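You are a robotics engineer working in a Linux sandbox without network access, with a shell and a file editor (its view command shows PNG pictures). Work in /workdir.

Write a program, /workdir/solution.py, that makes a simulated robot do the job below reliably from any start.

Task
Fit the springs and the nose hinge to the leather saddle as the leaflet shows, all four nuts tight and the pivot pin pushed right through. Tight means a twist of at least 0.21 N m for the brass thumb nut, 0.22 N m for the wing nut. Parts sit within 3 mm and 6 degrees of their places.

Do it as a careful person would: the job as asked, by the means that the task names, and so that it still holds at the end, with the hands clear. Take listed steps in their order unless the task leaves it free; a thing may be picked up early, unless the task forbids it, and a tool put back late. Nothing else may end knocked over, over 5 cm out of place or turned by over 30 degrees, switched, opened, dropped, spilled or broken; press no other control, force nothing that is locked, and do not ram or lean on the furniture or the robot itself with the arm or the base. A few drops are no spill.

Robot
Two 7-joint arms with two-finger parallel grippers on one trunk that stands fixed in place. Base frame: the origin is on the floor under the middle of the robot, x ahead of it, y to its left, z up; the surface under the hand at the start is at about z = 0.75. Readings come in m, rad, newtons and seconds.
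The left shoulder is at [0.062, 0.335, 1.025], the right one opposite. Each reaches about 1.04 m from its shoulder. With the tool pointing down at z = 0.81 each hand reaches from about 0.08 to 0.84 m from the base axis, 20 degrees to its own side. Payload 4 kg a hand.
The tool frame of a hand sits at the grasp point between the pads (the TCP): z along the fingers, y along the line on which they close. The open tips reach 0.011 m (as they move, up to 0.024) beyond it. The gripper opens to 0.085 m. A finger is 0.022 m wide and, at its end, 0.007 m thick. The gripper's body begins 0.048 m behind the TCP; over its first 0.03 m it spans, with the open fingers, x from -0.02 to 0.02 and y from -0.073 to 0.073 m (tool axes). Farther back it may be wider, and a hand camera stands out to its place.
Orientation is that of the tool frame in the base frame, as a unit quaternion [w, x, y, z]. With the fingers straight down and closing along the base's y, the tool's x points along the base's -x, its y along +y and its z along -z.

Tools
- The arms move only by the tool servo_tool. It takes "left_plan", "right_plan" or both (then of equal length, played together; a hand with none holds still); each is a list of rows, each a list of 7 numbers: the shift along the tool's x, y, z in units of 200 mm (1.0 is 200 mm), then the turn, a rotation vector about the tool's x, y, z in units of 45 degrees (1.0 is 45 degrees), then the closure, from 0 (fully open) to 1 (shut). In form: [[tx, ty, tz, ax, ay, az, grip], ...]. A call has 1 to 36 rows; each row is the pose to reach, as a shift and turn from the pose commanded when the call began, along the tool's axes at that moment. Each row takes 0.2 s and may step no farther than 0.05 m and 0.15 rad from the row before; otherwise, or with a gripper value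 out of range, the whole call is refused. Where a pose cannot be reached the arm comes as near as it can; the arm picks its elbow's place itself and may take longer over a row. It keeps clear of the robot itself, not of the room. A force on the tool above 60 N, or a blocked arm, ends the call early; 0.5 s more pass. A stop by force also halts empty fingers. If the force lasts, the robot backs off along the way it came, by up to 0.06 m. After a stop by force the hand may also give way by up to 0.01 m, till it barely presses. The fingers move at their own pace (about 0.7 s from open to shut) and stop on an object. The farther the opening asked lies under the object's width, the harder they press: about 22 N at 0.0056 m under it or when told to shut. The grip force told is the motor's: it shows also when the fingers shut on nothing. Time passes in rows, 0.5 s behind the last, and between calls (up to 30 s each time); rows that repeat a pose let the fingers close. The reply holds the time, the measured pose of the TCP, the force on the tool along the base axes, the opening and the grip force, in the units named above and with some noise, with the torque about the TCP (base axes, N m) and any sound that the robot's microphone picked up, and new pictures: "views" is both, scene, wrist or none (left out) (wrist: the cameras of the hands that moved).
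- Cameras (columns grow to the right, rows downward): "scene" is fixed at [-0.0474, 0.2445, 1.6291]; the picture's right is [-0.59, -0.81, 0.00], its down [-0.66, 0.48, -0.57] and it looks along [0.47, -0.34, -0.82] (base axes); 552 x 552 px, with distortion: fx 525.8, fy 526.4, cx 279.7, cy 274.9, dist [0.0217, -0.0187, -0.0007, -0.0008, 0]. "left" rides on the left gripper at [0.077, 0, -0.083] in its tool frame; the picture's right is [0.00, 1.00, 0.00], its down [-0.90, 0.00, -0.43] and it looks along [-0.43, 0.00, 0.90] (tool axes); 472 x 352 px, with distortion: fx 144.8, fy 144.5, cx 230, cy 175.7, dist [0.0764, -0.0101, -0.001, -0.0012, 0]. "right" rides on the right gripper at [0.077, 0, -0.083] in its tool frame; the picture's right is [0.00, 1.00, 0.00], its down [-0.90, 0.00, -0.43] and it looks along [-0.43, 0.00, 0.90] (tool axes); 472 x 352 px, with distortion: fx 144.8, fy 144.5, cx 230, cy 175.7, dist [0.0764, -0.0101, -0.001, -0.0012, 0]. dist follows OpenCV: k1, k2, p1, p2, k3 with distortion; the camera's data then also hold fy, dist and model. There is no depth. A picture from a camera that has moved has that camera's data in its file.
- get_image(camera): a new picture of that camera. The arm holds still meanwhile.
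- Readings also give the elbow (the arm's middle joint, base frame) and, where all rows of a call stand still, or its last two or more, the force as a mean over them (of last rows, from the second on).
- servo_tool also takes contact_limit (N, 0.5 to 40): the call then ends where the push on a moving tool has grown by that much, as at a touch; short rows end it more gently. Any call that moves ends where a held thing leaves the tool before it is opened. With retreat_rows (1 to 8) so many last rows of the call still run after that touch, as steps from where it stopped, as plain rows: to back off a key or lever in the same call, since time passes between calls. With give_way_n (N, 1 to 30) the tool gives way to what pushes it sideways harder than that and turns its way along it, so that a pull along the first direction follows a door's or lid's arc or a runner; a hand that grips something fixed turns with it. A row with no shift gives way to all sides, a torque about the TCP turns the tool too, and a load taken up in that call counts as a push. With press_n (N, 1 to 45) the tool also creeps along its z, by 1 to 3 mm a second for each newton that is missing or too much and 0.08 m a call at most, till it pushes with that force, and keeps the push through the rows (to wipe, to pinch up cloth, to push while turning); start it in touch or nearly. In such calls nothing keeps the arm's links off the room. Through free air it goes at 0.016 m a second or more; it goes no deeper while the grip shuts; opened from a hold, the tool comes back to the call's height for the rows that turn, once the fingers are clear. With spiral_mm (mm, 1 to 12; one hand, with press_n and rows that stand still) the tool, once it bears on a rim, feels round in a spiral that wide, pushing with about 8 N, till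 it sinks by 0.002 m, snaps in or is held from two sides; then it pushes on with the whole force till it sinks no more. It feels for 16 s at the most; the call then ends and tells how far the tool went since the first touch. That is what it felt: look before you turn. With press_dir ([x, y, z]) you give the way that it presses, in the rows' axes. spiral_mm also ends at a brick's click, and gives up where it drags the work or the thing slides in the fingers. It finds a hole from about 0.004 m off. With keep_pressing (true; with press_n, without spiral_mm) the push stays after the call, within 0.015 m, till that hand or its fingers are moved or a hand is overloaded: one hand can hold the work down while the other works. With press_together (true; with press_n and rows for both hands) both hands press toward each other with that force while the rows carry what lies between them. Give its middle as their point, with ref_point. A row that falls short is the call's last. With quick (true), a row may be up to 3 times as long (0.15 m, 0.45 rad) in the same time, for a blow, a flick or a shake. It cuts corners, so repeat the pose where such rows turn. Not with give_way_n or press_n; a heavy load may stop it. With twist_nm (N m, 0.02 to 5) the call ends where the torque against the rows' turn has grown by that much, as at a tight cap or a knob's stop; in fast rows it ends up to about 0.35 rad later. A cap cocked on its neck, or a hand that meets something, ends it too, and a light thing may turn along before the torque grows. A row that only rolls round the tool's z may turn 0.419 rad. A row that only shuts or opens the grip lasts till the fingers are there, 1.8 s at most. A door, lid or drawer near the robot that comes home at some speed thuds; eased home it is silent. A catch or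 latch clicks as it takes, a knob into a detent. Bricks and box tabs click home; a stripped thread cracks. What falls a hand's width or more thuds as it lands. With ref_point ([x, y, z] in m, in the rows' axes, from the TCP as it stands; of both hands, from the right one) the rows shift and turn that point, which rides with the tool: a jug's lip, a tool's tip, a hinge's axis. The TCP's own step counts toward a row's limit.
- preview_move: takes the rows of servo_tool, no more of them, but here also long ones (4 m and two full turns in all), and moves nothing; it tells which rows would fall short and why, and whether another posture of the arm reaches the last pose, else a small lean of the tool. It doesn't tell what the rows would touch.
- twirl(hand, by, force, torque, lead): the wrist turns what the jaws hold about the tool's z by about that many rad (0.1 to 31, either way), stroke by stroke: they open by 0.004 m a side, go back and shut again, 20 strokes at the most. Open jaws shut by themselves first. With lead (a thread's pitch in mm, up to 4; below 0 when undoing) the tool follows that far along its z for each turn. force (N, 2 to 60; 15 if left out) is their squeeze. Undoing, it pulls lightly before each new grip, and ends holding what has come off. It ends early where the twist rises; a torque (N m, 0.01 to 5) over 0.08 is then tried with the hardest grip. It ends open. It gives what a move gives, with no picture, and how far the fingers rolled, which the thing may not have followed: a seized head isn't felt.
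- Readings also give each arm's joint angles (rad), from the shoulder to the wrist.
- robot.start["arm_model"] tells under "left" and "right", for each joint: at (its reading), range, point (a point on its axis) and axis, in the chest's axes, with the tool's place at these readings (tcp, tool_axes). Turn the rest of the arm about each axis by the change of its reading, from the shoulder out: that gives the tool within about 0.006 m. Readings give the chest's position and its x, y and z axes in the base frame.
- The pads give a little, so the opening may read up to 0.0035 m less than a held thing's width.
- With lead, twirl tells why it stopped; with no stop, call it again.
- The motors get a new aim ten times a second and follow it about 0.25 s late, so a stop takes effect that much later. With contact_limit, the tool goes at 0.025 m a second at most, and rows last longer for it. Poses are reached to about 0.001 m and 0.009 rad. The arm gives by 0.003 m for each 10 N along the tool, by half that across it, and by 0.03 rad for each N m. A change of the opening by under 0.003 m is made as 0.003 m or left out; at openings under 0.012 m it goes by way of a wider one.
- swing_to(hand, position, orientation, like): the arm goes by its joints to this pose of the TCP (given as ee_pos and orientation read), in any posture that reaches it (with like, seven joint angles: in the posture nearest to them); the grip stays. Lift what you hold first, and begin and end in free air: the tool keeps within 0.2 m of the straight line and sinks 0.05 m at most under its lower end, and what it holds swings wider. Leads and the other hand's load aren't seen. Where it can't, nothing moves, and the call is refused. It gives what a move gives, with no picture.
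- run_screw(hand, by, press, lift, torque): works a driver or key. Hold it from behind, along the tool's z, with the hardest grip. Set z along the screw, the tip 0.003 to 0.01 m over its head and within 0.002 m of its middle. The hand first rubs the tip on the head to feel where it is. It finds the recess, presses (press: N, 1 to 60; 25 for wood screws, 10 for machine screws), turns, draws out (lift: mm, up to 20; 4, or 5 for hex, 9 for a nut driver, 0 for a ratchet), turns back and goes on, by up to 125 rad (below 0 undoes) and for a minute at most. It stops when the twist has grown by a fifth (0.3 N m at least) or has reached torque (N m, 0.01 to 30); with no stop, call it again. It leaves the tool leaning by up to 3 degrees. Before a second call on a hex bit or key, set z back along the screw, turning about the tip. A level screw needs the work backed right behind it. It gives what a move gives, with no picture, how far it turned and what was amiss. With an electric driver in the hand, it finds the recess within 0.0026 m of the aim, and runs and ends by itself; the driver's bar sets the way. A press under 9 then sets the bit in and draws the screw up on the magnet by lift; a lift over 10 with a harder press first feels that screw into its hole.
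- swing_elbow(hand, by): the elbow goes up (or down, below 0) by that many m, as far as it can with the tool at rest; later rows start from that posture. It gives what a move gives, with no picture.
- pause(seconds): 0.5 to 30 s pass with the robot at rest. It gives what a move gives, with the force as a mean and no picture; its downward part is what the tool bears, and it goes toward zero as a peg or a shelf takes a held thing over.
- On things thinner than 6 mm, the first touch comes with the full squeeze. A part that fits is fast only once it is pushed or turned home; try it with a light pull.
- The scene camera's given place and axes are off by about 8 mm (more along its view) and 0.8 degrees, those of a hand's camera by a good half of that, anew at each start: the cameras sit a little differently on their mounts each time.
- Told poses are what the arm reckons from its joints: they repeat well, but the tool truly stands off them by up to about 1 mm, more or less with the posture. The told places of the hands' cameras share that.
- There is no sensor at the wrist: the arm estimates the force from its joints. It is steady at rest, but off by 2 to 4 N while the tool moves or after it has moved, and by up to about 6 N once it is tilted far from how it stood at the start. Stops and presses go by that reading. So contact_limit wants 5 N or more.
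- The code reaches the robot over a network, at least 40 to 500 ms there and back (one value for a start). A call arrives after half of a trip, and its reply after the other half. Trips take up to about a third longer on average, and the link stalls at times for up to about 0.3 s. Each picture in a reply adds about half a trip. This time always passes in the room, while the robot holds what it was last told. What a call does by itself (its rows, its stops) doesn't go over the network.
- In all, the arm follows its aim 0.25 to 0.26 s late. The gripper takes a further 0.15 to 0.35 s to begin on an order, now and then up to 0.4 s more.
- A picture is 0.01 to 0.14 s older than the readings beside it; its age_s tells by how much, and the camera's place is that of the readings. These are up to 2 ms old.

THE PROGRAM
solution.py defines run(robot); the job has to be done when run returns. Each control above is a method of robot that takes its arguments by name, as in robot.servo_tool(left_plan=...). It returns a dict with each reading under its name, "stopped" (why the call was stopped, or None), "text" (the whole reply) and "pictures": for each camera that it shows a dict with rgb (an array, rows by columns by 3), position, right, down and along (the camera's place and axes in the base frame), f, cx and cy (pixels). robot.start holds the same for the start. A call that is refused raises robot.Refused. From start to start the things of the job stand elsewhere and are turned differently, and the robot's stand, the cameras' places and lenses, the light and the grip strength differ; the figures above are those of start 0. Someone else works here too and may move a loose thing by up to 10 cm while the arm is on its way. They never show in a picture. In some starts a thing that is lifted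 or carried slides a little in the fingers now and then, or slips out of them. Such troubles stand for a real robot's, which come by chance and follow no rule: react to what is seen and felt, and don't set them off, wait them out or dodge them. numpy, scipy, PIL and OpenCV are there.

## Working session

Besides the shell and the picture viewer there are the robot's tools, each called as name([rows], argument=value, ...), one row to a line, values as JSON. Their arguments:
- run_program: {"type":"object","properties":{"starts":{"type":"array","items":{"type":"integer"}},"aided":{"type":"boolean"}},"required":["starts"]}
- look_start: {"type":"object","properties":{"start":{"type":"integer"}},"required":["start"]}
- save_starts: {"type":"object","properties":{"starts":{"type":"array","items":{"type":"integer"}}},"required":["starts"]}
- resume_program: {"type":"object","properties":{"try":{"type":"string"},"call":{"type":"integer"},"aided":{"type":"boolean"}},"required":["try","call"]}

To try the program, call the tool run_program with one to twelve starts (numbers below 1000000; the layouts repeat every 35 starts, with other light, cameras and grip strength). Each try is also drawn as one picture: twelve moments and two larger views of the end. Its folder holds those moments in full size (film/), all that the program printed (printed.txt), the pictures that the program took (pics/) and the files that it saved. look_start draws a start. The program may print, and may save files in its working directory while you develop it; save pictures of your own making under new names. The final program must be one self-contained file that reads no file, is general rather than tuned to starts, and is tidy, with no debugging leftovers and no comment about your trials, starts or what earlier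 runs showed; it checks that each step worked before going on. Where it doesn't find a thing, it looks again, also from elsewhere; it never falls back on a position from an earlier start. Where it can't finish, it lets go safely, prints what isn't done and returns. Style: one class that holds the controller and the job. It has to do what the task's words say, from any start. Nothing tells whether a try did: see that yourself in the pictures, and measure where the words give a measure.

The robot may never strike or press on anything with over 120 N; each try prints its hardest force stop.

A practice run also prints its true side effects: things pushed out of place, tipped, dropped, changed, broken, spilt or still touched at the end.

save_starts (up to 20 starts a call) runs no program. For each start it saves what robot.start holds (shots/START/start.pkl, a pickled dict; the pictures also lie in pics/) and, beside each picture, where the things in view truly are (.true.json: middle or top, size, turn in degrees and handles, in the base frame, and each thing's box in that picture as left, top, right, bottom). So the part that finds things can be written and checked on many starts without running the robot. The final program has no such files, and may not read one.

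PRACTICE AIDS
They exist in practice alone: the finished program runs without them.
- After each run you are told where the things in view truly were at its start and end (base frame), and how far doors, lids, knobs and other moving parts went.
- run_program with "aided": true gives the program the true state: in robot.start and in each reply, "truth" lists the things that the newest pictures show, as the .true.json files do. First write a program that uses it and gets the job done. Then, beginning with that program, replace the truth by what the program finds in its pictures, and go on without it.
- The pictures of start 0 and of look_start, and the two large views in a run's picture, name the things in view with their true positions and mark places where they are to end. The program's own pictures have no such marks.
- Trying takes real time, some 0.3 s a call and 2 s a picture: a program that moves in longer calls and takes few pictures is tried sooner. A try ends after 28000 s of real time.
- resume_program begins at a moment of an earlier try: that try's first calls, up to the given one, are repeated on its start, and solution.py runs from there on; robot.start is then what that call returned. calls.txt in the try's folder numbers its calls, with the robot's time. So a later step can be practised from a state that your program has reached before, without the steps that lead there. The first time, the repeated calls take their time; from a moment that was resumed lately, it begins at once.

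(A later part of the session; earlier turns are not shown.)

run_program(starts=[2,7,11,12,19,23,25,31], aided=true)

```text
start 2: the program ran to its end; ended at 67 s after 28 calls; force stops 0; side effects: none; picture: runs/027_start2/film.png
truly, at the start (base frame, m): coil spring middle [0.57, 0.229, 0.794], turned 14.0 degrees; spring cup middle [0.322, 0.376, 0.757], turned -40.0 degrees; thick leather washer middle [0.438, 0.205, 0.77], turned -89.0 degrees; coil spring middle [0.67, 0.25, 0.784], turned 25.0 degrees; spring cup middle [0.563, 0.12, 0.767], turned -53.0 degrees; thick leather washer middle [0.439, 0.14, 0.77], turned -89.0 degrees; spring cross bar middle [0.572, -0.505, 0.77], turned 5.0 degrees; thick leather washer middle [0.373, 0.204, 0.77], turned -89.0 degrees; hinge spacer middle [0.498, 0.376, 0.755], turned -139.0 degrees; thick leather washer middle [0.374, 0.139, 0.77], turned -89.0 degrees; hinge spacer middle [0.659, 0.137, 0.755], turned -172.0 degrees; nose hinge middle [0.509, -0.394, 0.782], turned -85.0 degrees; pivot block middle [0.694, -0.2, 0.777], turned -103.0 degrees; pivot pin middle [0.639, -0.328, 0.78], turned -85.0 degrees; brass thumb nut middle [0.571, 0.284, 0.767], turned -89.0 degrees; brass thumb nut middle [0.503, 0.283, 0.767], turned -89.0 degrees
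truly, at the end (base frame, m): coil spring middle [0.57, 0.229, 0.794], turned 14.0 degrees; spring cup middle [0.322, 0.376, 0.757], turned -40.0 degrees; thick leather washer middle [0.438, 0.205, 0.77], turned -89.0 degrees; coil spring middle [0.67, 0.25, 0.784], turned 25.0 degrees; spring cup middle [0.563, 0.12, 0.767], turned -53.0 degrees; thick leather washer middle [0.439, 0.14, 0.77], turned -89.0 degrees; spring cross bar middle [0.572, -0.505, 0.77], turned 5.0 degrees; thick leather washer middle [0.373, 0.204, 0.77], turned -89.0 degrees; hinge spacer middle [0.498, 0.376, 0.755], turned -139.0 degrees; thick leather washer middle [0.374, 0.139, 0.77], turned -89.0 degrees; hinge spacer middle [0.659, 0.137, 0.755], turned -172.0 degrees; nose hinge middle [0.509, -0.394, 0.782], turned -85.0 degrees; pivot block middle [0.694, -0.2, 0.777], turned -103.0 degrees; pivot pin middle [0.639, -0.328, 0.78], turned -85.0 degrees; brass thumb nut middle [0.571, 0.284, 0.767], turned -89.0 degrees; brass thumb nut middle [0.503, 0.283, 0.767], turned -89.0 degrees

start 7: the program ran to its end; ended at 64 s after 28 calls; force stops 0; side effects: none; picture: runs/027_start7/film.png
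truly, at the start (base frame, m): coil spring middle [0.693, 0.142, 0.794], turned -88.0 degrees; spring cup middle [0.683, 0.407, 0.757], turned -22.0 degrees; thick leather washer middle [0.556, 0.203, 0.77], turned -88.0 degrees; coil spring middle [0.851, 0.169, 0.784], turned -160.0 degrees; spring cup middle [0.594, 0.424, 0.757], turned 67.0 degrees; thick leather washer middle [0.558, 0.138, 0.77], turned -88.0 degrees; spring cross bar middle [0.584, -0.536, 0.766], turned -1.0 degrees; thick leather washer middle [0.491, 0.201, 0.77], turned -88.0 degrees; hinge spacer middle [0.677, 0.24, 0.765], turned 2.0 degrees; thick leather washer middle [0.493, 0.136, 0.77], turned -88.0 degrees; hinge spacer middle [0.762, 0.202, 0.755], turned 94.0 degrees; nose hinge middle [0.62, -0.42, 0.782], turned -91.0 degrees; pivot block middle [0.533, -0.254, 0.777], turned 90.0 degrees; pivot pin middle [0.755, -0.367, 0.78], turned -91.0 degrees; brass thumb nut middle [0.689, 0.284, 0.767], turned -88.0 degrees; brass thumb nut middle [0.621, 0.282, 0.767], turned -88.0 degrees
truly, at the end (base frame, m): coil spring middle [0.693, 0.142, 0.794], turned -88.0 degrees; spring cup middle [0.683, 0.407, 0.757], turned -22.0 degrees; thick leather washer middle [0.556, 0.203, 0.77], turned -88.0 degrees; coil spring middle [0.851, 0.169, 0.784], turned -160.0 degrees; spring cup middle [0.594, 0.424, 0.757], turned 67.0 degrees; thick leather washer middle [0.558, 0.138, 0.77], turned -88.0 degrees; spring cross bar middle [0.584, -0.536, 0.766], turned -1.0 degrees; thick leather washer middle [0.491, 0.201, 0.77], turned -88.0 degrees; hinge spacer middle [0.677, 0.24, 0.765], turned 2.0 degrees; thick leather washer middle [0.493, 0.136, 0.77], turned -88.0 degrees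; hinge spacer middle [0.762, 0.202, 0.755], turned 94.0 degrees; nose hinge middle [0.62, -0.42, 0.782], turned -91.0 degrees; pivot block middle [0.533, -0.254, 0.777], turned 90.0 degrees; pivot pin middle [0.755, -0.367, 0.78], turned -91.0 degrees; brass thumb nut middle [0.689, 0.284, 0.767], turned -88.0 degrees; brass thumb nut middle [0.621, 0.282, 0.767], turned -88.0 degrees

start 11: the program ran to its end; ended at 71 s after 28 calls; force stops 0; side effects: none; picture: runs/027_start11/film.png
truly, at the start (base frame, m): coil spring middle [0.646, 0.17, 0.784], turned -15.0 degrees; spring cup middle [0.514, 0.214, 0.767], turned 60.0 degrees; thick leather washer middle [0.4, 0.187, 0.77], turned -87.0 degrees; coil spring middle [0.725, 0.275, 0.784], turned -75.0 degrees; spring cup middle [0.517, 0.412, 0.757], turned 89.0 degrees; thick leather washer middle [0.404, 0.122, 0.77], turned -87.0 degrees; spring cross bar middle [0.372, -0.418, 0.779], turned -7.0 degrees; thick leather washer middle [0.335, 0.183, 0.77], turned -87.0 degrees; hinge spacer middle [0.519, 0.366, 0.755], turned 94.0 degrees; thick leather washer middle [0.339, 0.118, 0.77], turned -87.0 degrees; hinge spacer middle [0.418, 0.403, 0.755], turned 6.0 degrees; nose hinge middle [0.459, -0.369, 0.782], turned -101.0 degrees; pivot block middle [0.67, -0.35, 0.774], turned 171.0 degrees; pivot pin middle [0.601, -0.341, 0.78], turned -101.0 degrees; brass thumb nut middle [0.53, 0.272, 0.767], turned -87.0 degrees; brass thumb nut middle [0.462, 0.268, 0.767], turned -87.0 degrees
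truly, at the end (base frame, m): coil spring middle [0.646, 0.17, 0.784], turned -15.0 degrees; spring cup middle [0.514, 0.214, 0.767], turned 60.0 degrees; thick leather washer middle [0.4, 0.187, 0.77], turned -87.0 degrees; coil spring middle [0.725, 0.275, 0.784], turned -75.0 degrees; spring cup middle [0.517, 0.412, 0.757], turned 89.0 degrees; thick leather washer middle [0.404, 0.122, 0.77], turned -87.0 degrees; spring cross bar middle [0.372, -0.418, 0.779], turned -7.0 degrees; thick leather washer middle [0.335, 0.183, 0.77], turned -87.0 degrees; hinge spacer middle [0.519, 0.366, 0.755], turned 94.0 degrees; thick leather washer middle [0.339, 0.118, 0.77], turned -87.0 degrees; hinge spacer middle [0.418, 0.403, 0.755], turned 6.0 degrees; nose hinge middle [0.459, -0.369, 0.782], turned -101.0 degrees; pivot block middle [0.67, -0.35, 0.774], turned 171.0 degrees; pivot pin middle [0.601, -0.341, 0.78], turned -101.0 degrees; brass thumb nut middle [0.53, 0.272, 0.767], turned -87.0 degrees; brass thumb nut middle [0.462, 0.268, 0.767], turned -87.0 degrees

start 12: the program ran to its end; ended at 59 s after 28 calls; force stops 0; side effects: none; picture: runs/027_start12/film.png
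truly, at the start (base frame, m): coil spring middle [0.629, 0.083, 0.768], turned 27.0 degrees; spring cup middle [0.527, 0.422, 0.757], turned 63.0 degrees; thick leather washer middle [0.44, 0.22, 0.77], turned -90.0 degrees; coil spring middle [0.716, 0.163, 0.784], turned 17.0 degrees; spring cup middle [0.719, 0.259, 0.757], turned 8.0 degrees; thick leather washer middle [0.44, 0.155, 0.77], turned -90.0 degrees; spring cross bar middle [0.493, -0.521, 0.775], turned -141.0 degrees; thick leather washer middle [0.375, 0.22, 0.77], turned -90.0 degrees; hinge spacer middle [0.664, 0.418, 0.755], turned -169.0 degrees; thick leather washer middle [0.375, 0.155, 0.77], turned -90.0 degrees; hinge spacer middle [0.308, 0.158, 0.755], turned -25.0 degrees; nose hinge middle [0.481, -0.41, 0.782], turned -93.0 degrees; pivot block middle [0.605, -0.25, 0.777], turned 34.0 degrees; pivot pin middle [0.619, -0.364, 0.78], turned -93.0 degrees; brass thumb nut middle [0.575, 0.297, 0.767], turned -90.0 degrees; brass thumb nut middle [0.507, 0.297, 0.767], turned -90.0 degrees
truly, at the end (base frame, m): coil spring middle [0.629, 0.083, 0.768], turned 27.0 degrees; spring cup middle [0.527, 0.422, 0.757], turned 63.0 degrees; thick leather washer middle [0.44, 0.22, 0.77], turned -90.0 degrees; coil spring middle [0.716, 0.163, 0.784], turned 17.0 degrees; spring cup middle [0.719, 0.259, 0.757], turned 8.0 degrees; thick leather washer middle [0.44, 0.155, 0.77], turned -90.0 degrees; spring cross bar middle [0.493, -0.521, 0.775], turned -141.0 degrees; thick leather washer middle [0.375, 0.22, 0.77], turned -90.0 degrees; hinge spacer middle [0.664, 0.418, 0.755], turned -169.0 degrees; thick leather washer middle [0.375, 0.155, 0.77], turned -90.0 degrees; hinge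 spacer middle [0.308, 0.158, 0.755], turned -25.0 degrees; nose hinge middle [0.481, -0.41, 0.782], turned -93.0 degrees; pivot block middle [0.605, -0.25, 0.777], turned 34.0 degrees; pivot pin middle [0.619, -0.364, 0.78], turned -93.0 degrees; brass thumb nut middle [0.575, 0.297, 0.767], turned -90.0 degrees; brass thumb nut middle [0.507, 0.297, 0.767], turned -90.0 degrees

start 19: the program ran to its end; ended at 74 s after 28 calls; force stops 0; side effects: none; picture: runs/027_start19/film.png
truly, at the start (base frame, m): coil spring middle [0.743, 0.076, 0.784], turned 103.0 degrees; spring cup middle [0.374, 0.227, 0.757], turned 128.0 degrees; thick leather washer middle [0.54, 0.17, 0.77], turned -90.0 degrees; coil spring middle [0.786, 0.181, 0.784], turned -75.0 degrees; spring cup middle [0.677, 0.187, 0.767], turned -117.0 degrees; thick leather washer middle [0.54, 0.105, 0.77], turned -90.0 degrees; spring cross bar middle [0.68, -0.492, 0.784], turned -172.0 degrees; thick leather washer middle [0.475, 0.17, 0.77], turned -90.0 degrees; hinge spacer middle [0.711, 0.347, 0.755], turned -127.0 degrees; thick leather washer middle [0.475, 0.105, 0.77], turned -90.0 degrees; hinge spacer middle [0.436, 0.141, 0.765], turned 80.0 degrees; nose hinge middle [0.516, -0.441, 0.78], turned -173.0 degrees; pivot block middle [0.612, -0.588, 0.777], turned 66.0 degrees; pivot pin middle [0.693, -0.353, 0.78], turned -81.0 degrees; brass thumb nut middle [0.675, 0.247, 0.767], turned -90.0 degrees; brass thumb nut middle [0.566, 0.244, 0.767], turned 128.0 degrees
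truly, at the end (base frame, m): coil spring middle [0.743, 0.076, 0.784], turned 103.0 degrees; spring cup middle [0.374, 0.227, 0.757], turned 128.0 degrees; thick leather washer middle [0.54, 0.17, 0.77], turned -90.0 degrees; coil spring middle [0.786, 0.181, 0.784], turned -75.0 degrees; spring cup middle [0.677, 0.187, 0.767], turned -117.0 degrees; thick leather washer middle [0.54, 0.105, 0.77], turned -90.0 degrees; spring cross bar middle [0.68, -0.492, 0.784], turned -172.0 degrees; thick leather washer middle [0.475, 0.17, 0.77], turned -90.0 degrees; hinge spacer middle [0.711, 0.347, 0.755], turned -127.0 degrees; thick leather washer middle [0.475, 0.105, 0.77], turned -90.0 degrees; hinge spacer middle [0.436, 0.141, 0.765], turned 80.0 degrees; nose hinge middle [0.516, -0.441, 0.78], turned -173.0 degrees; pivot block middle [0.612, -0.588, 0.777], turned 66.0 degrees; pivot pin middle [0.693, -0.353, 0.78], turned -81.0 degrees; brass thumb nut middle [0.675, 0.247, 0.767], turned -90.0 degrees; brass thumb nut middle [0.566, 0.244, 0.767], turned 128.0 degrees

start 23: the program ran to its end; ended at 61 s after 28 calls; force stops 0; side effects: none; picture: runs/027_start23/film.png
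truly, at the start (base frame, m): coil spring middle [0.78, 0.008, 0.784], turned -74.0 degrees; spring cup middle [0.404, 0.244, 0.757], turned -159.0 degrees; thick leather washer middle [0.54, 0.17, 0.77], turned -90.0 degrees; coil spring middle [0.675, 0.125, 0.794], turned 32.0 degrees; spring cup middle [0.763, 0.097, 0.757], turned -173.0 degrees; thick leather washer middle [0.54, 0.105, 0.77], turned -90.0 degrees; spring cross bar middle [0.614, -0.583, 0.773], turned -3.0 degrees; thick leather washer middle [0.475, 0.17, 0.77], turned -90.0 degrees; hinge spacer middle [0.424, 0.072, 0.755], turned -22.0 degrees; thick leather washer middle [0.475, 0.105, 0.77], turned -90.0 degrees; hinge spacer middle [0.463, 0.331, 0.755], turned -30.0 degrees; nose hinge middle [0.563, -0.474, 0.782], turned -77.0 degrees; pivot block middle [0.673, -0.282, 0.777], turned 109.0 degrees; pivot pin middle [0.682, -0.391, 0.78], turned -77.0 degrees; brass thumb nut middle [0.725, 0.235, 0.761], turned -97.0 degrees; brass thumb nut middle [0.559, 0.219, 0.767], turned 38.0 degrees
truly, at the end (base frame, m): coil spring middle [0.78, 0.008, 0.784], turned -74.0 degrees; spring cup middle [0.404, 0.244, 0.757], turned -159.0 degrees; thick leather washer middle [0.54, 0.17, 0.77], turned -90.0 degrees; coil spring middle [0.675, 0.125, 0.794], turned 32.0 degrees; spring cup middle [0.763, 0.097, 0.757], turned -173.0 degrees; thick leather washer middle [0.54, 0.105, 0.77], turned -90.0 degrees; spring cross bar middle [0.614, -0.583, 0.773], turned -3.0 degrees; thick leather washer middle [0.475, 0.17, 0.77], turned -90.0 degrees; hinge spacer middle [0.424, 0.072, 0.755], turned -22.0 degrees; thick leather washer middle [0.475, 0.105, 0.77], turned -90.0 degrees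; hinge spacer middle [0.463, 0.331, 0.755], turned -30.0 degrees; nose hinge middle [0.563, -0.474, 0.782], turned -77.0 degrees; pivot block middle [0.673, -0.282, 0.777], turned 109.0 degrees; pivot pin middle [0.682, -0.391, 0.78], turned -77.0 degrees; brass thumb nut middle [0.725, 0.235, 0.761], turned -97.0 degrees; brass thumb nut middle [0.559, 0.219, 0.767], turned 38.0 degrees

start 25: the program ran to its end; ended at 64 s after 28 calls; force stops 0; side effects: none; picture: runs/027_start25/film.png
truly, at the start (base frame, m): coil spring middle [0.809, 0.149, 0.784], turned 62.0 degrees; spring cup middle [0.7, 0.102, 0.759], turned -8.0 degrees; thick leather washer middle [0.59, 0.22, 0.77], turned -90.0 degrees; coil spring middle [0.86, 0.212, 0.784], turned 174.0 degrees; spring cup middle [0.728, 0.401, 0.757], turned 134.0 degrees; thick leather washer middle [0.59, 0.155, 0.77], turned -90.0 degrees; spring cross bar middle [0.598, -0.495, 0.772], turned 149.0 degrees; thick leather washer middle [0.525, 0.22, 0.77], turned -90.0 degrees; hinge spacer middle [0.534, 0.332, 0.765], turned 59.0 degrees; thick leather washer middle [0.525, 0.155, 0.77], turned -90.0 degrees; hinge spacer middle [0.442, 0.26, 0.755], turned 45.0 degrees; nose hinge middle [0.599, -0.36, 0.782], turned -86.0 degrees; pivot block middle [0.824, -0.116, 0.777], turned 130.0 degrees; pivot pin middle [0.729, -0.296, 0.78], turned -86.0 degrees; brass thumb nut middle [0.725, 0.297, 0.767], turned -90.0 degrees; brass thumb nut middle [0.657, 0.297, 0.767], turned -90.0 degrees
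truly, at the end (base frame, m): coil spring middle [0.809, 0.149, 0.784], turned 62.0 degrees; spring cup middle [0.7, 0.102, 0.759], turned -8.0 degrees; thick leather washer middle [0.59, 0.22, 0.77], turned -90.0 degrees; coil spring middle [0.86, 0.212, 0.784], turned 174.0 degrees; spring cup middle [0.728, 0.401, 0.757], turned 134.0 degrees; thick leather washer middle [0.59, 0.155, 0.77], turned -90.0 degrees; spring cross bar middle [0.598, -0.495, 0.772], turned 149.0 degrees; thick leather washer middle [0.525, 0.22, 0.77], turned -90.0 degrees; hinge spacer middle [0.534, 0.332, 0.765], turned 59.0 degrees; thick leather washer middle [0.525, 0.155, 0.77], turned -90.0 degrees; hinge spacer middle [0.442, 0.26, 0.755], turned 45.0 degrees; nose hinge middle [0.599, -0.36, 0.782], turned -86.0 degrees; pivot block middle [0.824, -0.116, 0.777], turned 130.0 degrees; pivot pin middle [0.729, -0.296, 0.78], turned -86.0 degrees; brass thumb nut middle [0.725, 0.297, 0.767], turned -90.0 degrees; brass thumb nut middle [0.657, 0.297, 0.767], turned -90.0 degrees

start 31: the program ran to its end; ended at 69 s after 28 calls; force stops 0; side effects: none; picture: runs/027_start31/film.png
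truly, at the start (base frame, m): coil spring middle [0.708, 0.153, 0.768], turned 86.0 degrees; spring cup middle [0.347, 0.145, 0.757], turned 2.0 degrees; thick leather washer middle [0.49, 0.22, 0.77], turned -90.0 degrees; coil spring middle [0.643, 0.227, 0.794], turned 43.0 degrees; spring cup middle [0.727, 0.09, 0.757], turned 78.0 degrees; thick leather washer middle [0.49, 0.155, 0.77], turned -90.0 degrees; spring cross bar middle [0.545, -0.424, 0.784], turned -4.0 degrees; thick leather washer middle [0.425, 0.22, 0.77], turned -90.0 degrees; hinge spacer middle [0.588, 0.351, 0.758], turned 174.0 degrees; thick leather washer middle [0.425, 0.155, 0.77], turned -90.0 degrees; hinge spacer middle [0.786, 0.314, 0.755], turned -130.0 degrees; nose hinge middle [0.504, -0.357, 0.782], turned -94.0 degrees; pivot block middle [0.595, -0.541, 0.777], turned 12.0 degrees; pivot pin middle [0.642, -0.311, 0.78], turned -94.0 degrees; brass thumb nut middle [0.709, 0.312, 0.757], turned -52.0 degrees; brass thumb nut middle [0.513, 0.299, 0.767], turned -73.0 degrees
truly, at the end (base frame, m): coil spring middle [0.708, 0.153, 0.768], turned 86.0 degrees; spring cup middle [0.347, 0.145, 0.757], turned 2.0 degrees; thick leather washer middle [0.49, 0.22, 0.77], turned -90.0 degrees; coil spring middle [0.643, 0.227, 0.794], turned 43.0 degrees; spring cup middle [0.727, 0.09, 0.757], turned 78.0 degrees; thick leather washer middle [0.49, 0.155, 0.77], turned -90.0 degrees; spring cross bar middle [0.545, -0.424, 0.784], turned -4.0 degrees; thick leather washer middle [0.425, 0.22, 0.77], turned -90.0 degrees; hinge spacer middle [0.588, 0.351, 0.758], turned 174.0 degrees; thick leather washer middle [0.425, 0.155, 0.77], turned -90.0 degrees; hinge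 spacer middle [0.786, 0.314, 0.755], turned -130.0 degrees; nose hinge middle [0.504, -0.357, 0.782], turned -94.0 degrees; pivot block middle [0.595, -0.541, 0.777], turned 12.0 degrees; pivot pin middle [0.642, -0.311, 0.78], turned -94.0 degrees; brass thumb nut middle [0.709, 0.312, 0.757], turned -52.0 degrees; brass thumb nut middle [0.513, 0.299, 0.767], turned -73.0 degrees
```

```bash
cd /workdir
time python t2.py '026*' '027*'
```

```text
026_start0, leaf 74|7, boar 72 55|17, bar 38|15, hing 51|16, bloc 51|13, cup 62 53|26, wash 71 68 65 62|22, spri 49d6 13d643|11, pin 37d4|14, nut 59 48|19, nut 51 45|24, spac 63 58|19
026_start1, leaf 74|6, boar 76 58|21, bar 54|11, hing 49|13, bloc 62|10, cup 48 29|26, wash 48 45 44 40|31, spri 44 38|11, pin 42|9, nut 40 39|14, nut 46 20|16, spac 50 10d740|10
026_start14, leaf 73|11, boar 72 71|15, bar 26|12, hing 47|16, bloc 43|13, cup 49 41|17, wash 55 51 47 47|40, spri 42 14d36|12, pin 41d4|18, nut 49 47|19, nut 55 51|19, spac 58 47|11
026_start22, leaf 39|8, boar 70 68|22, bar 55|16, hing 51|10, bloc 52|13, cup 58 50|29, wash 66 66 66 65|23, spri 47 45d5|23, pin 44|16, nut 58 49|17, nut 49 35|20, spac 67 58|12
026_start5, leaf 79|15, boar 73 61|17, bar 55|15, hing 50|16, bloc 26|12, cup 50 48|31, wash 54 51 50 46|25, spri 43d6 42d5|29, pin 46|13, nut 44 36|20, nut 55 43|20, spac 37 35|24
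026_start8, leaf 64|6, boar 69 64|24, bar 36d4|11, hing 56|11, bloc 60|11, cup 50 49|33, wash 67 66 63 59|26, spri 50 43|11, pin 46d4|7, nut 50 50|17, nut 41 40|21, spac 53 30|11
027_start11, leaf 67|7, boar 72 69|10, bar 27d9|10, hing 40|20, bloc 38d9|11, cup 53 41|24, wash 55 54 52 51|21, spri 46 37|11, pin 43d4|12, nut 48 44|16, nut 34 33|18, spac 48 45|11
027_start12, leaf 61|10, boar 69 65|16, bar 50|16, hing 48|14, bloc 51|10, cup 47 39|32, wash 54 53 52 50|35, spri 52 14d587|12, pin 48|18, nut 42d11 36|20, nut 50 48|25, spac 52 35|17
027_start19, leaf 50|7, boar 74 67|14, bar 52|19, hing 37d7|20, bloc 55|12, cup 54 46|17, wash 55 54 53 51|25, spri 43 36|17, pin 41|15, nut 45 43|20, nut 54 49|23, spac 45 44|16
027_start2, leaf 79|11, boar 65 62|16, bar 40|11, hing 47|19, bloc 12d414|12, cup 53 32d6|23, wash 54 54 53 31d105|17, spri 47 43|23, pin 32|13, nut 43 25d172|19, nut 48 37|17, spac 49 22d124|13
027_start23, leaf 69|9, boar 68 60|17, bar 43|15, hing 42|16, bloc 52|8, cup 52 46|35, wash 53 53 49 44|25, spri 43 33|10, pin 33d4|12, nut 45 30|17, nut 42 20|20, spac 61 25d555|9
027_start25, leaf 78|9, boar 71 67|15, bar 51|25, hing 53|19, bloc 60|11, cup 51 45|28, wash 61 56 51 48|20, spri 47 46|23, pin 47|13, nut 42 31|22, nut 52 52|24, spac 47 45|17
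027_start31, leaf 66|15, boar 71 60|14, bar 49|13, hing 42|16, bloc 48|11, cup 43 42|23, wash 48 45 43 43|18, spri 42d5 19d590|18, pin 15d834|7, nut 41 39|17, nut 39 36|24, spac 32 26d195|25
027_start7, leaf 68|14, boar 68 64|18, bar 44|23, hing 53|24, bloc 58|11, cup 55 52|32, wash 68 67 67 64|20, spri 52 42|11, pin 41|13, nut 55 51|18, nut 52 47|24, spac 66 63|13
real	3m8.791s
user	6m11.856s
sys	0m2.114s
```

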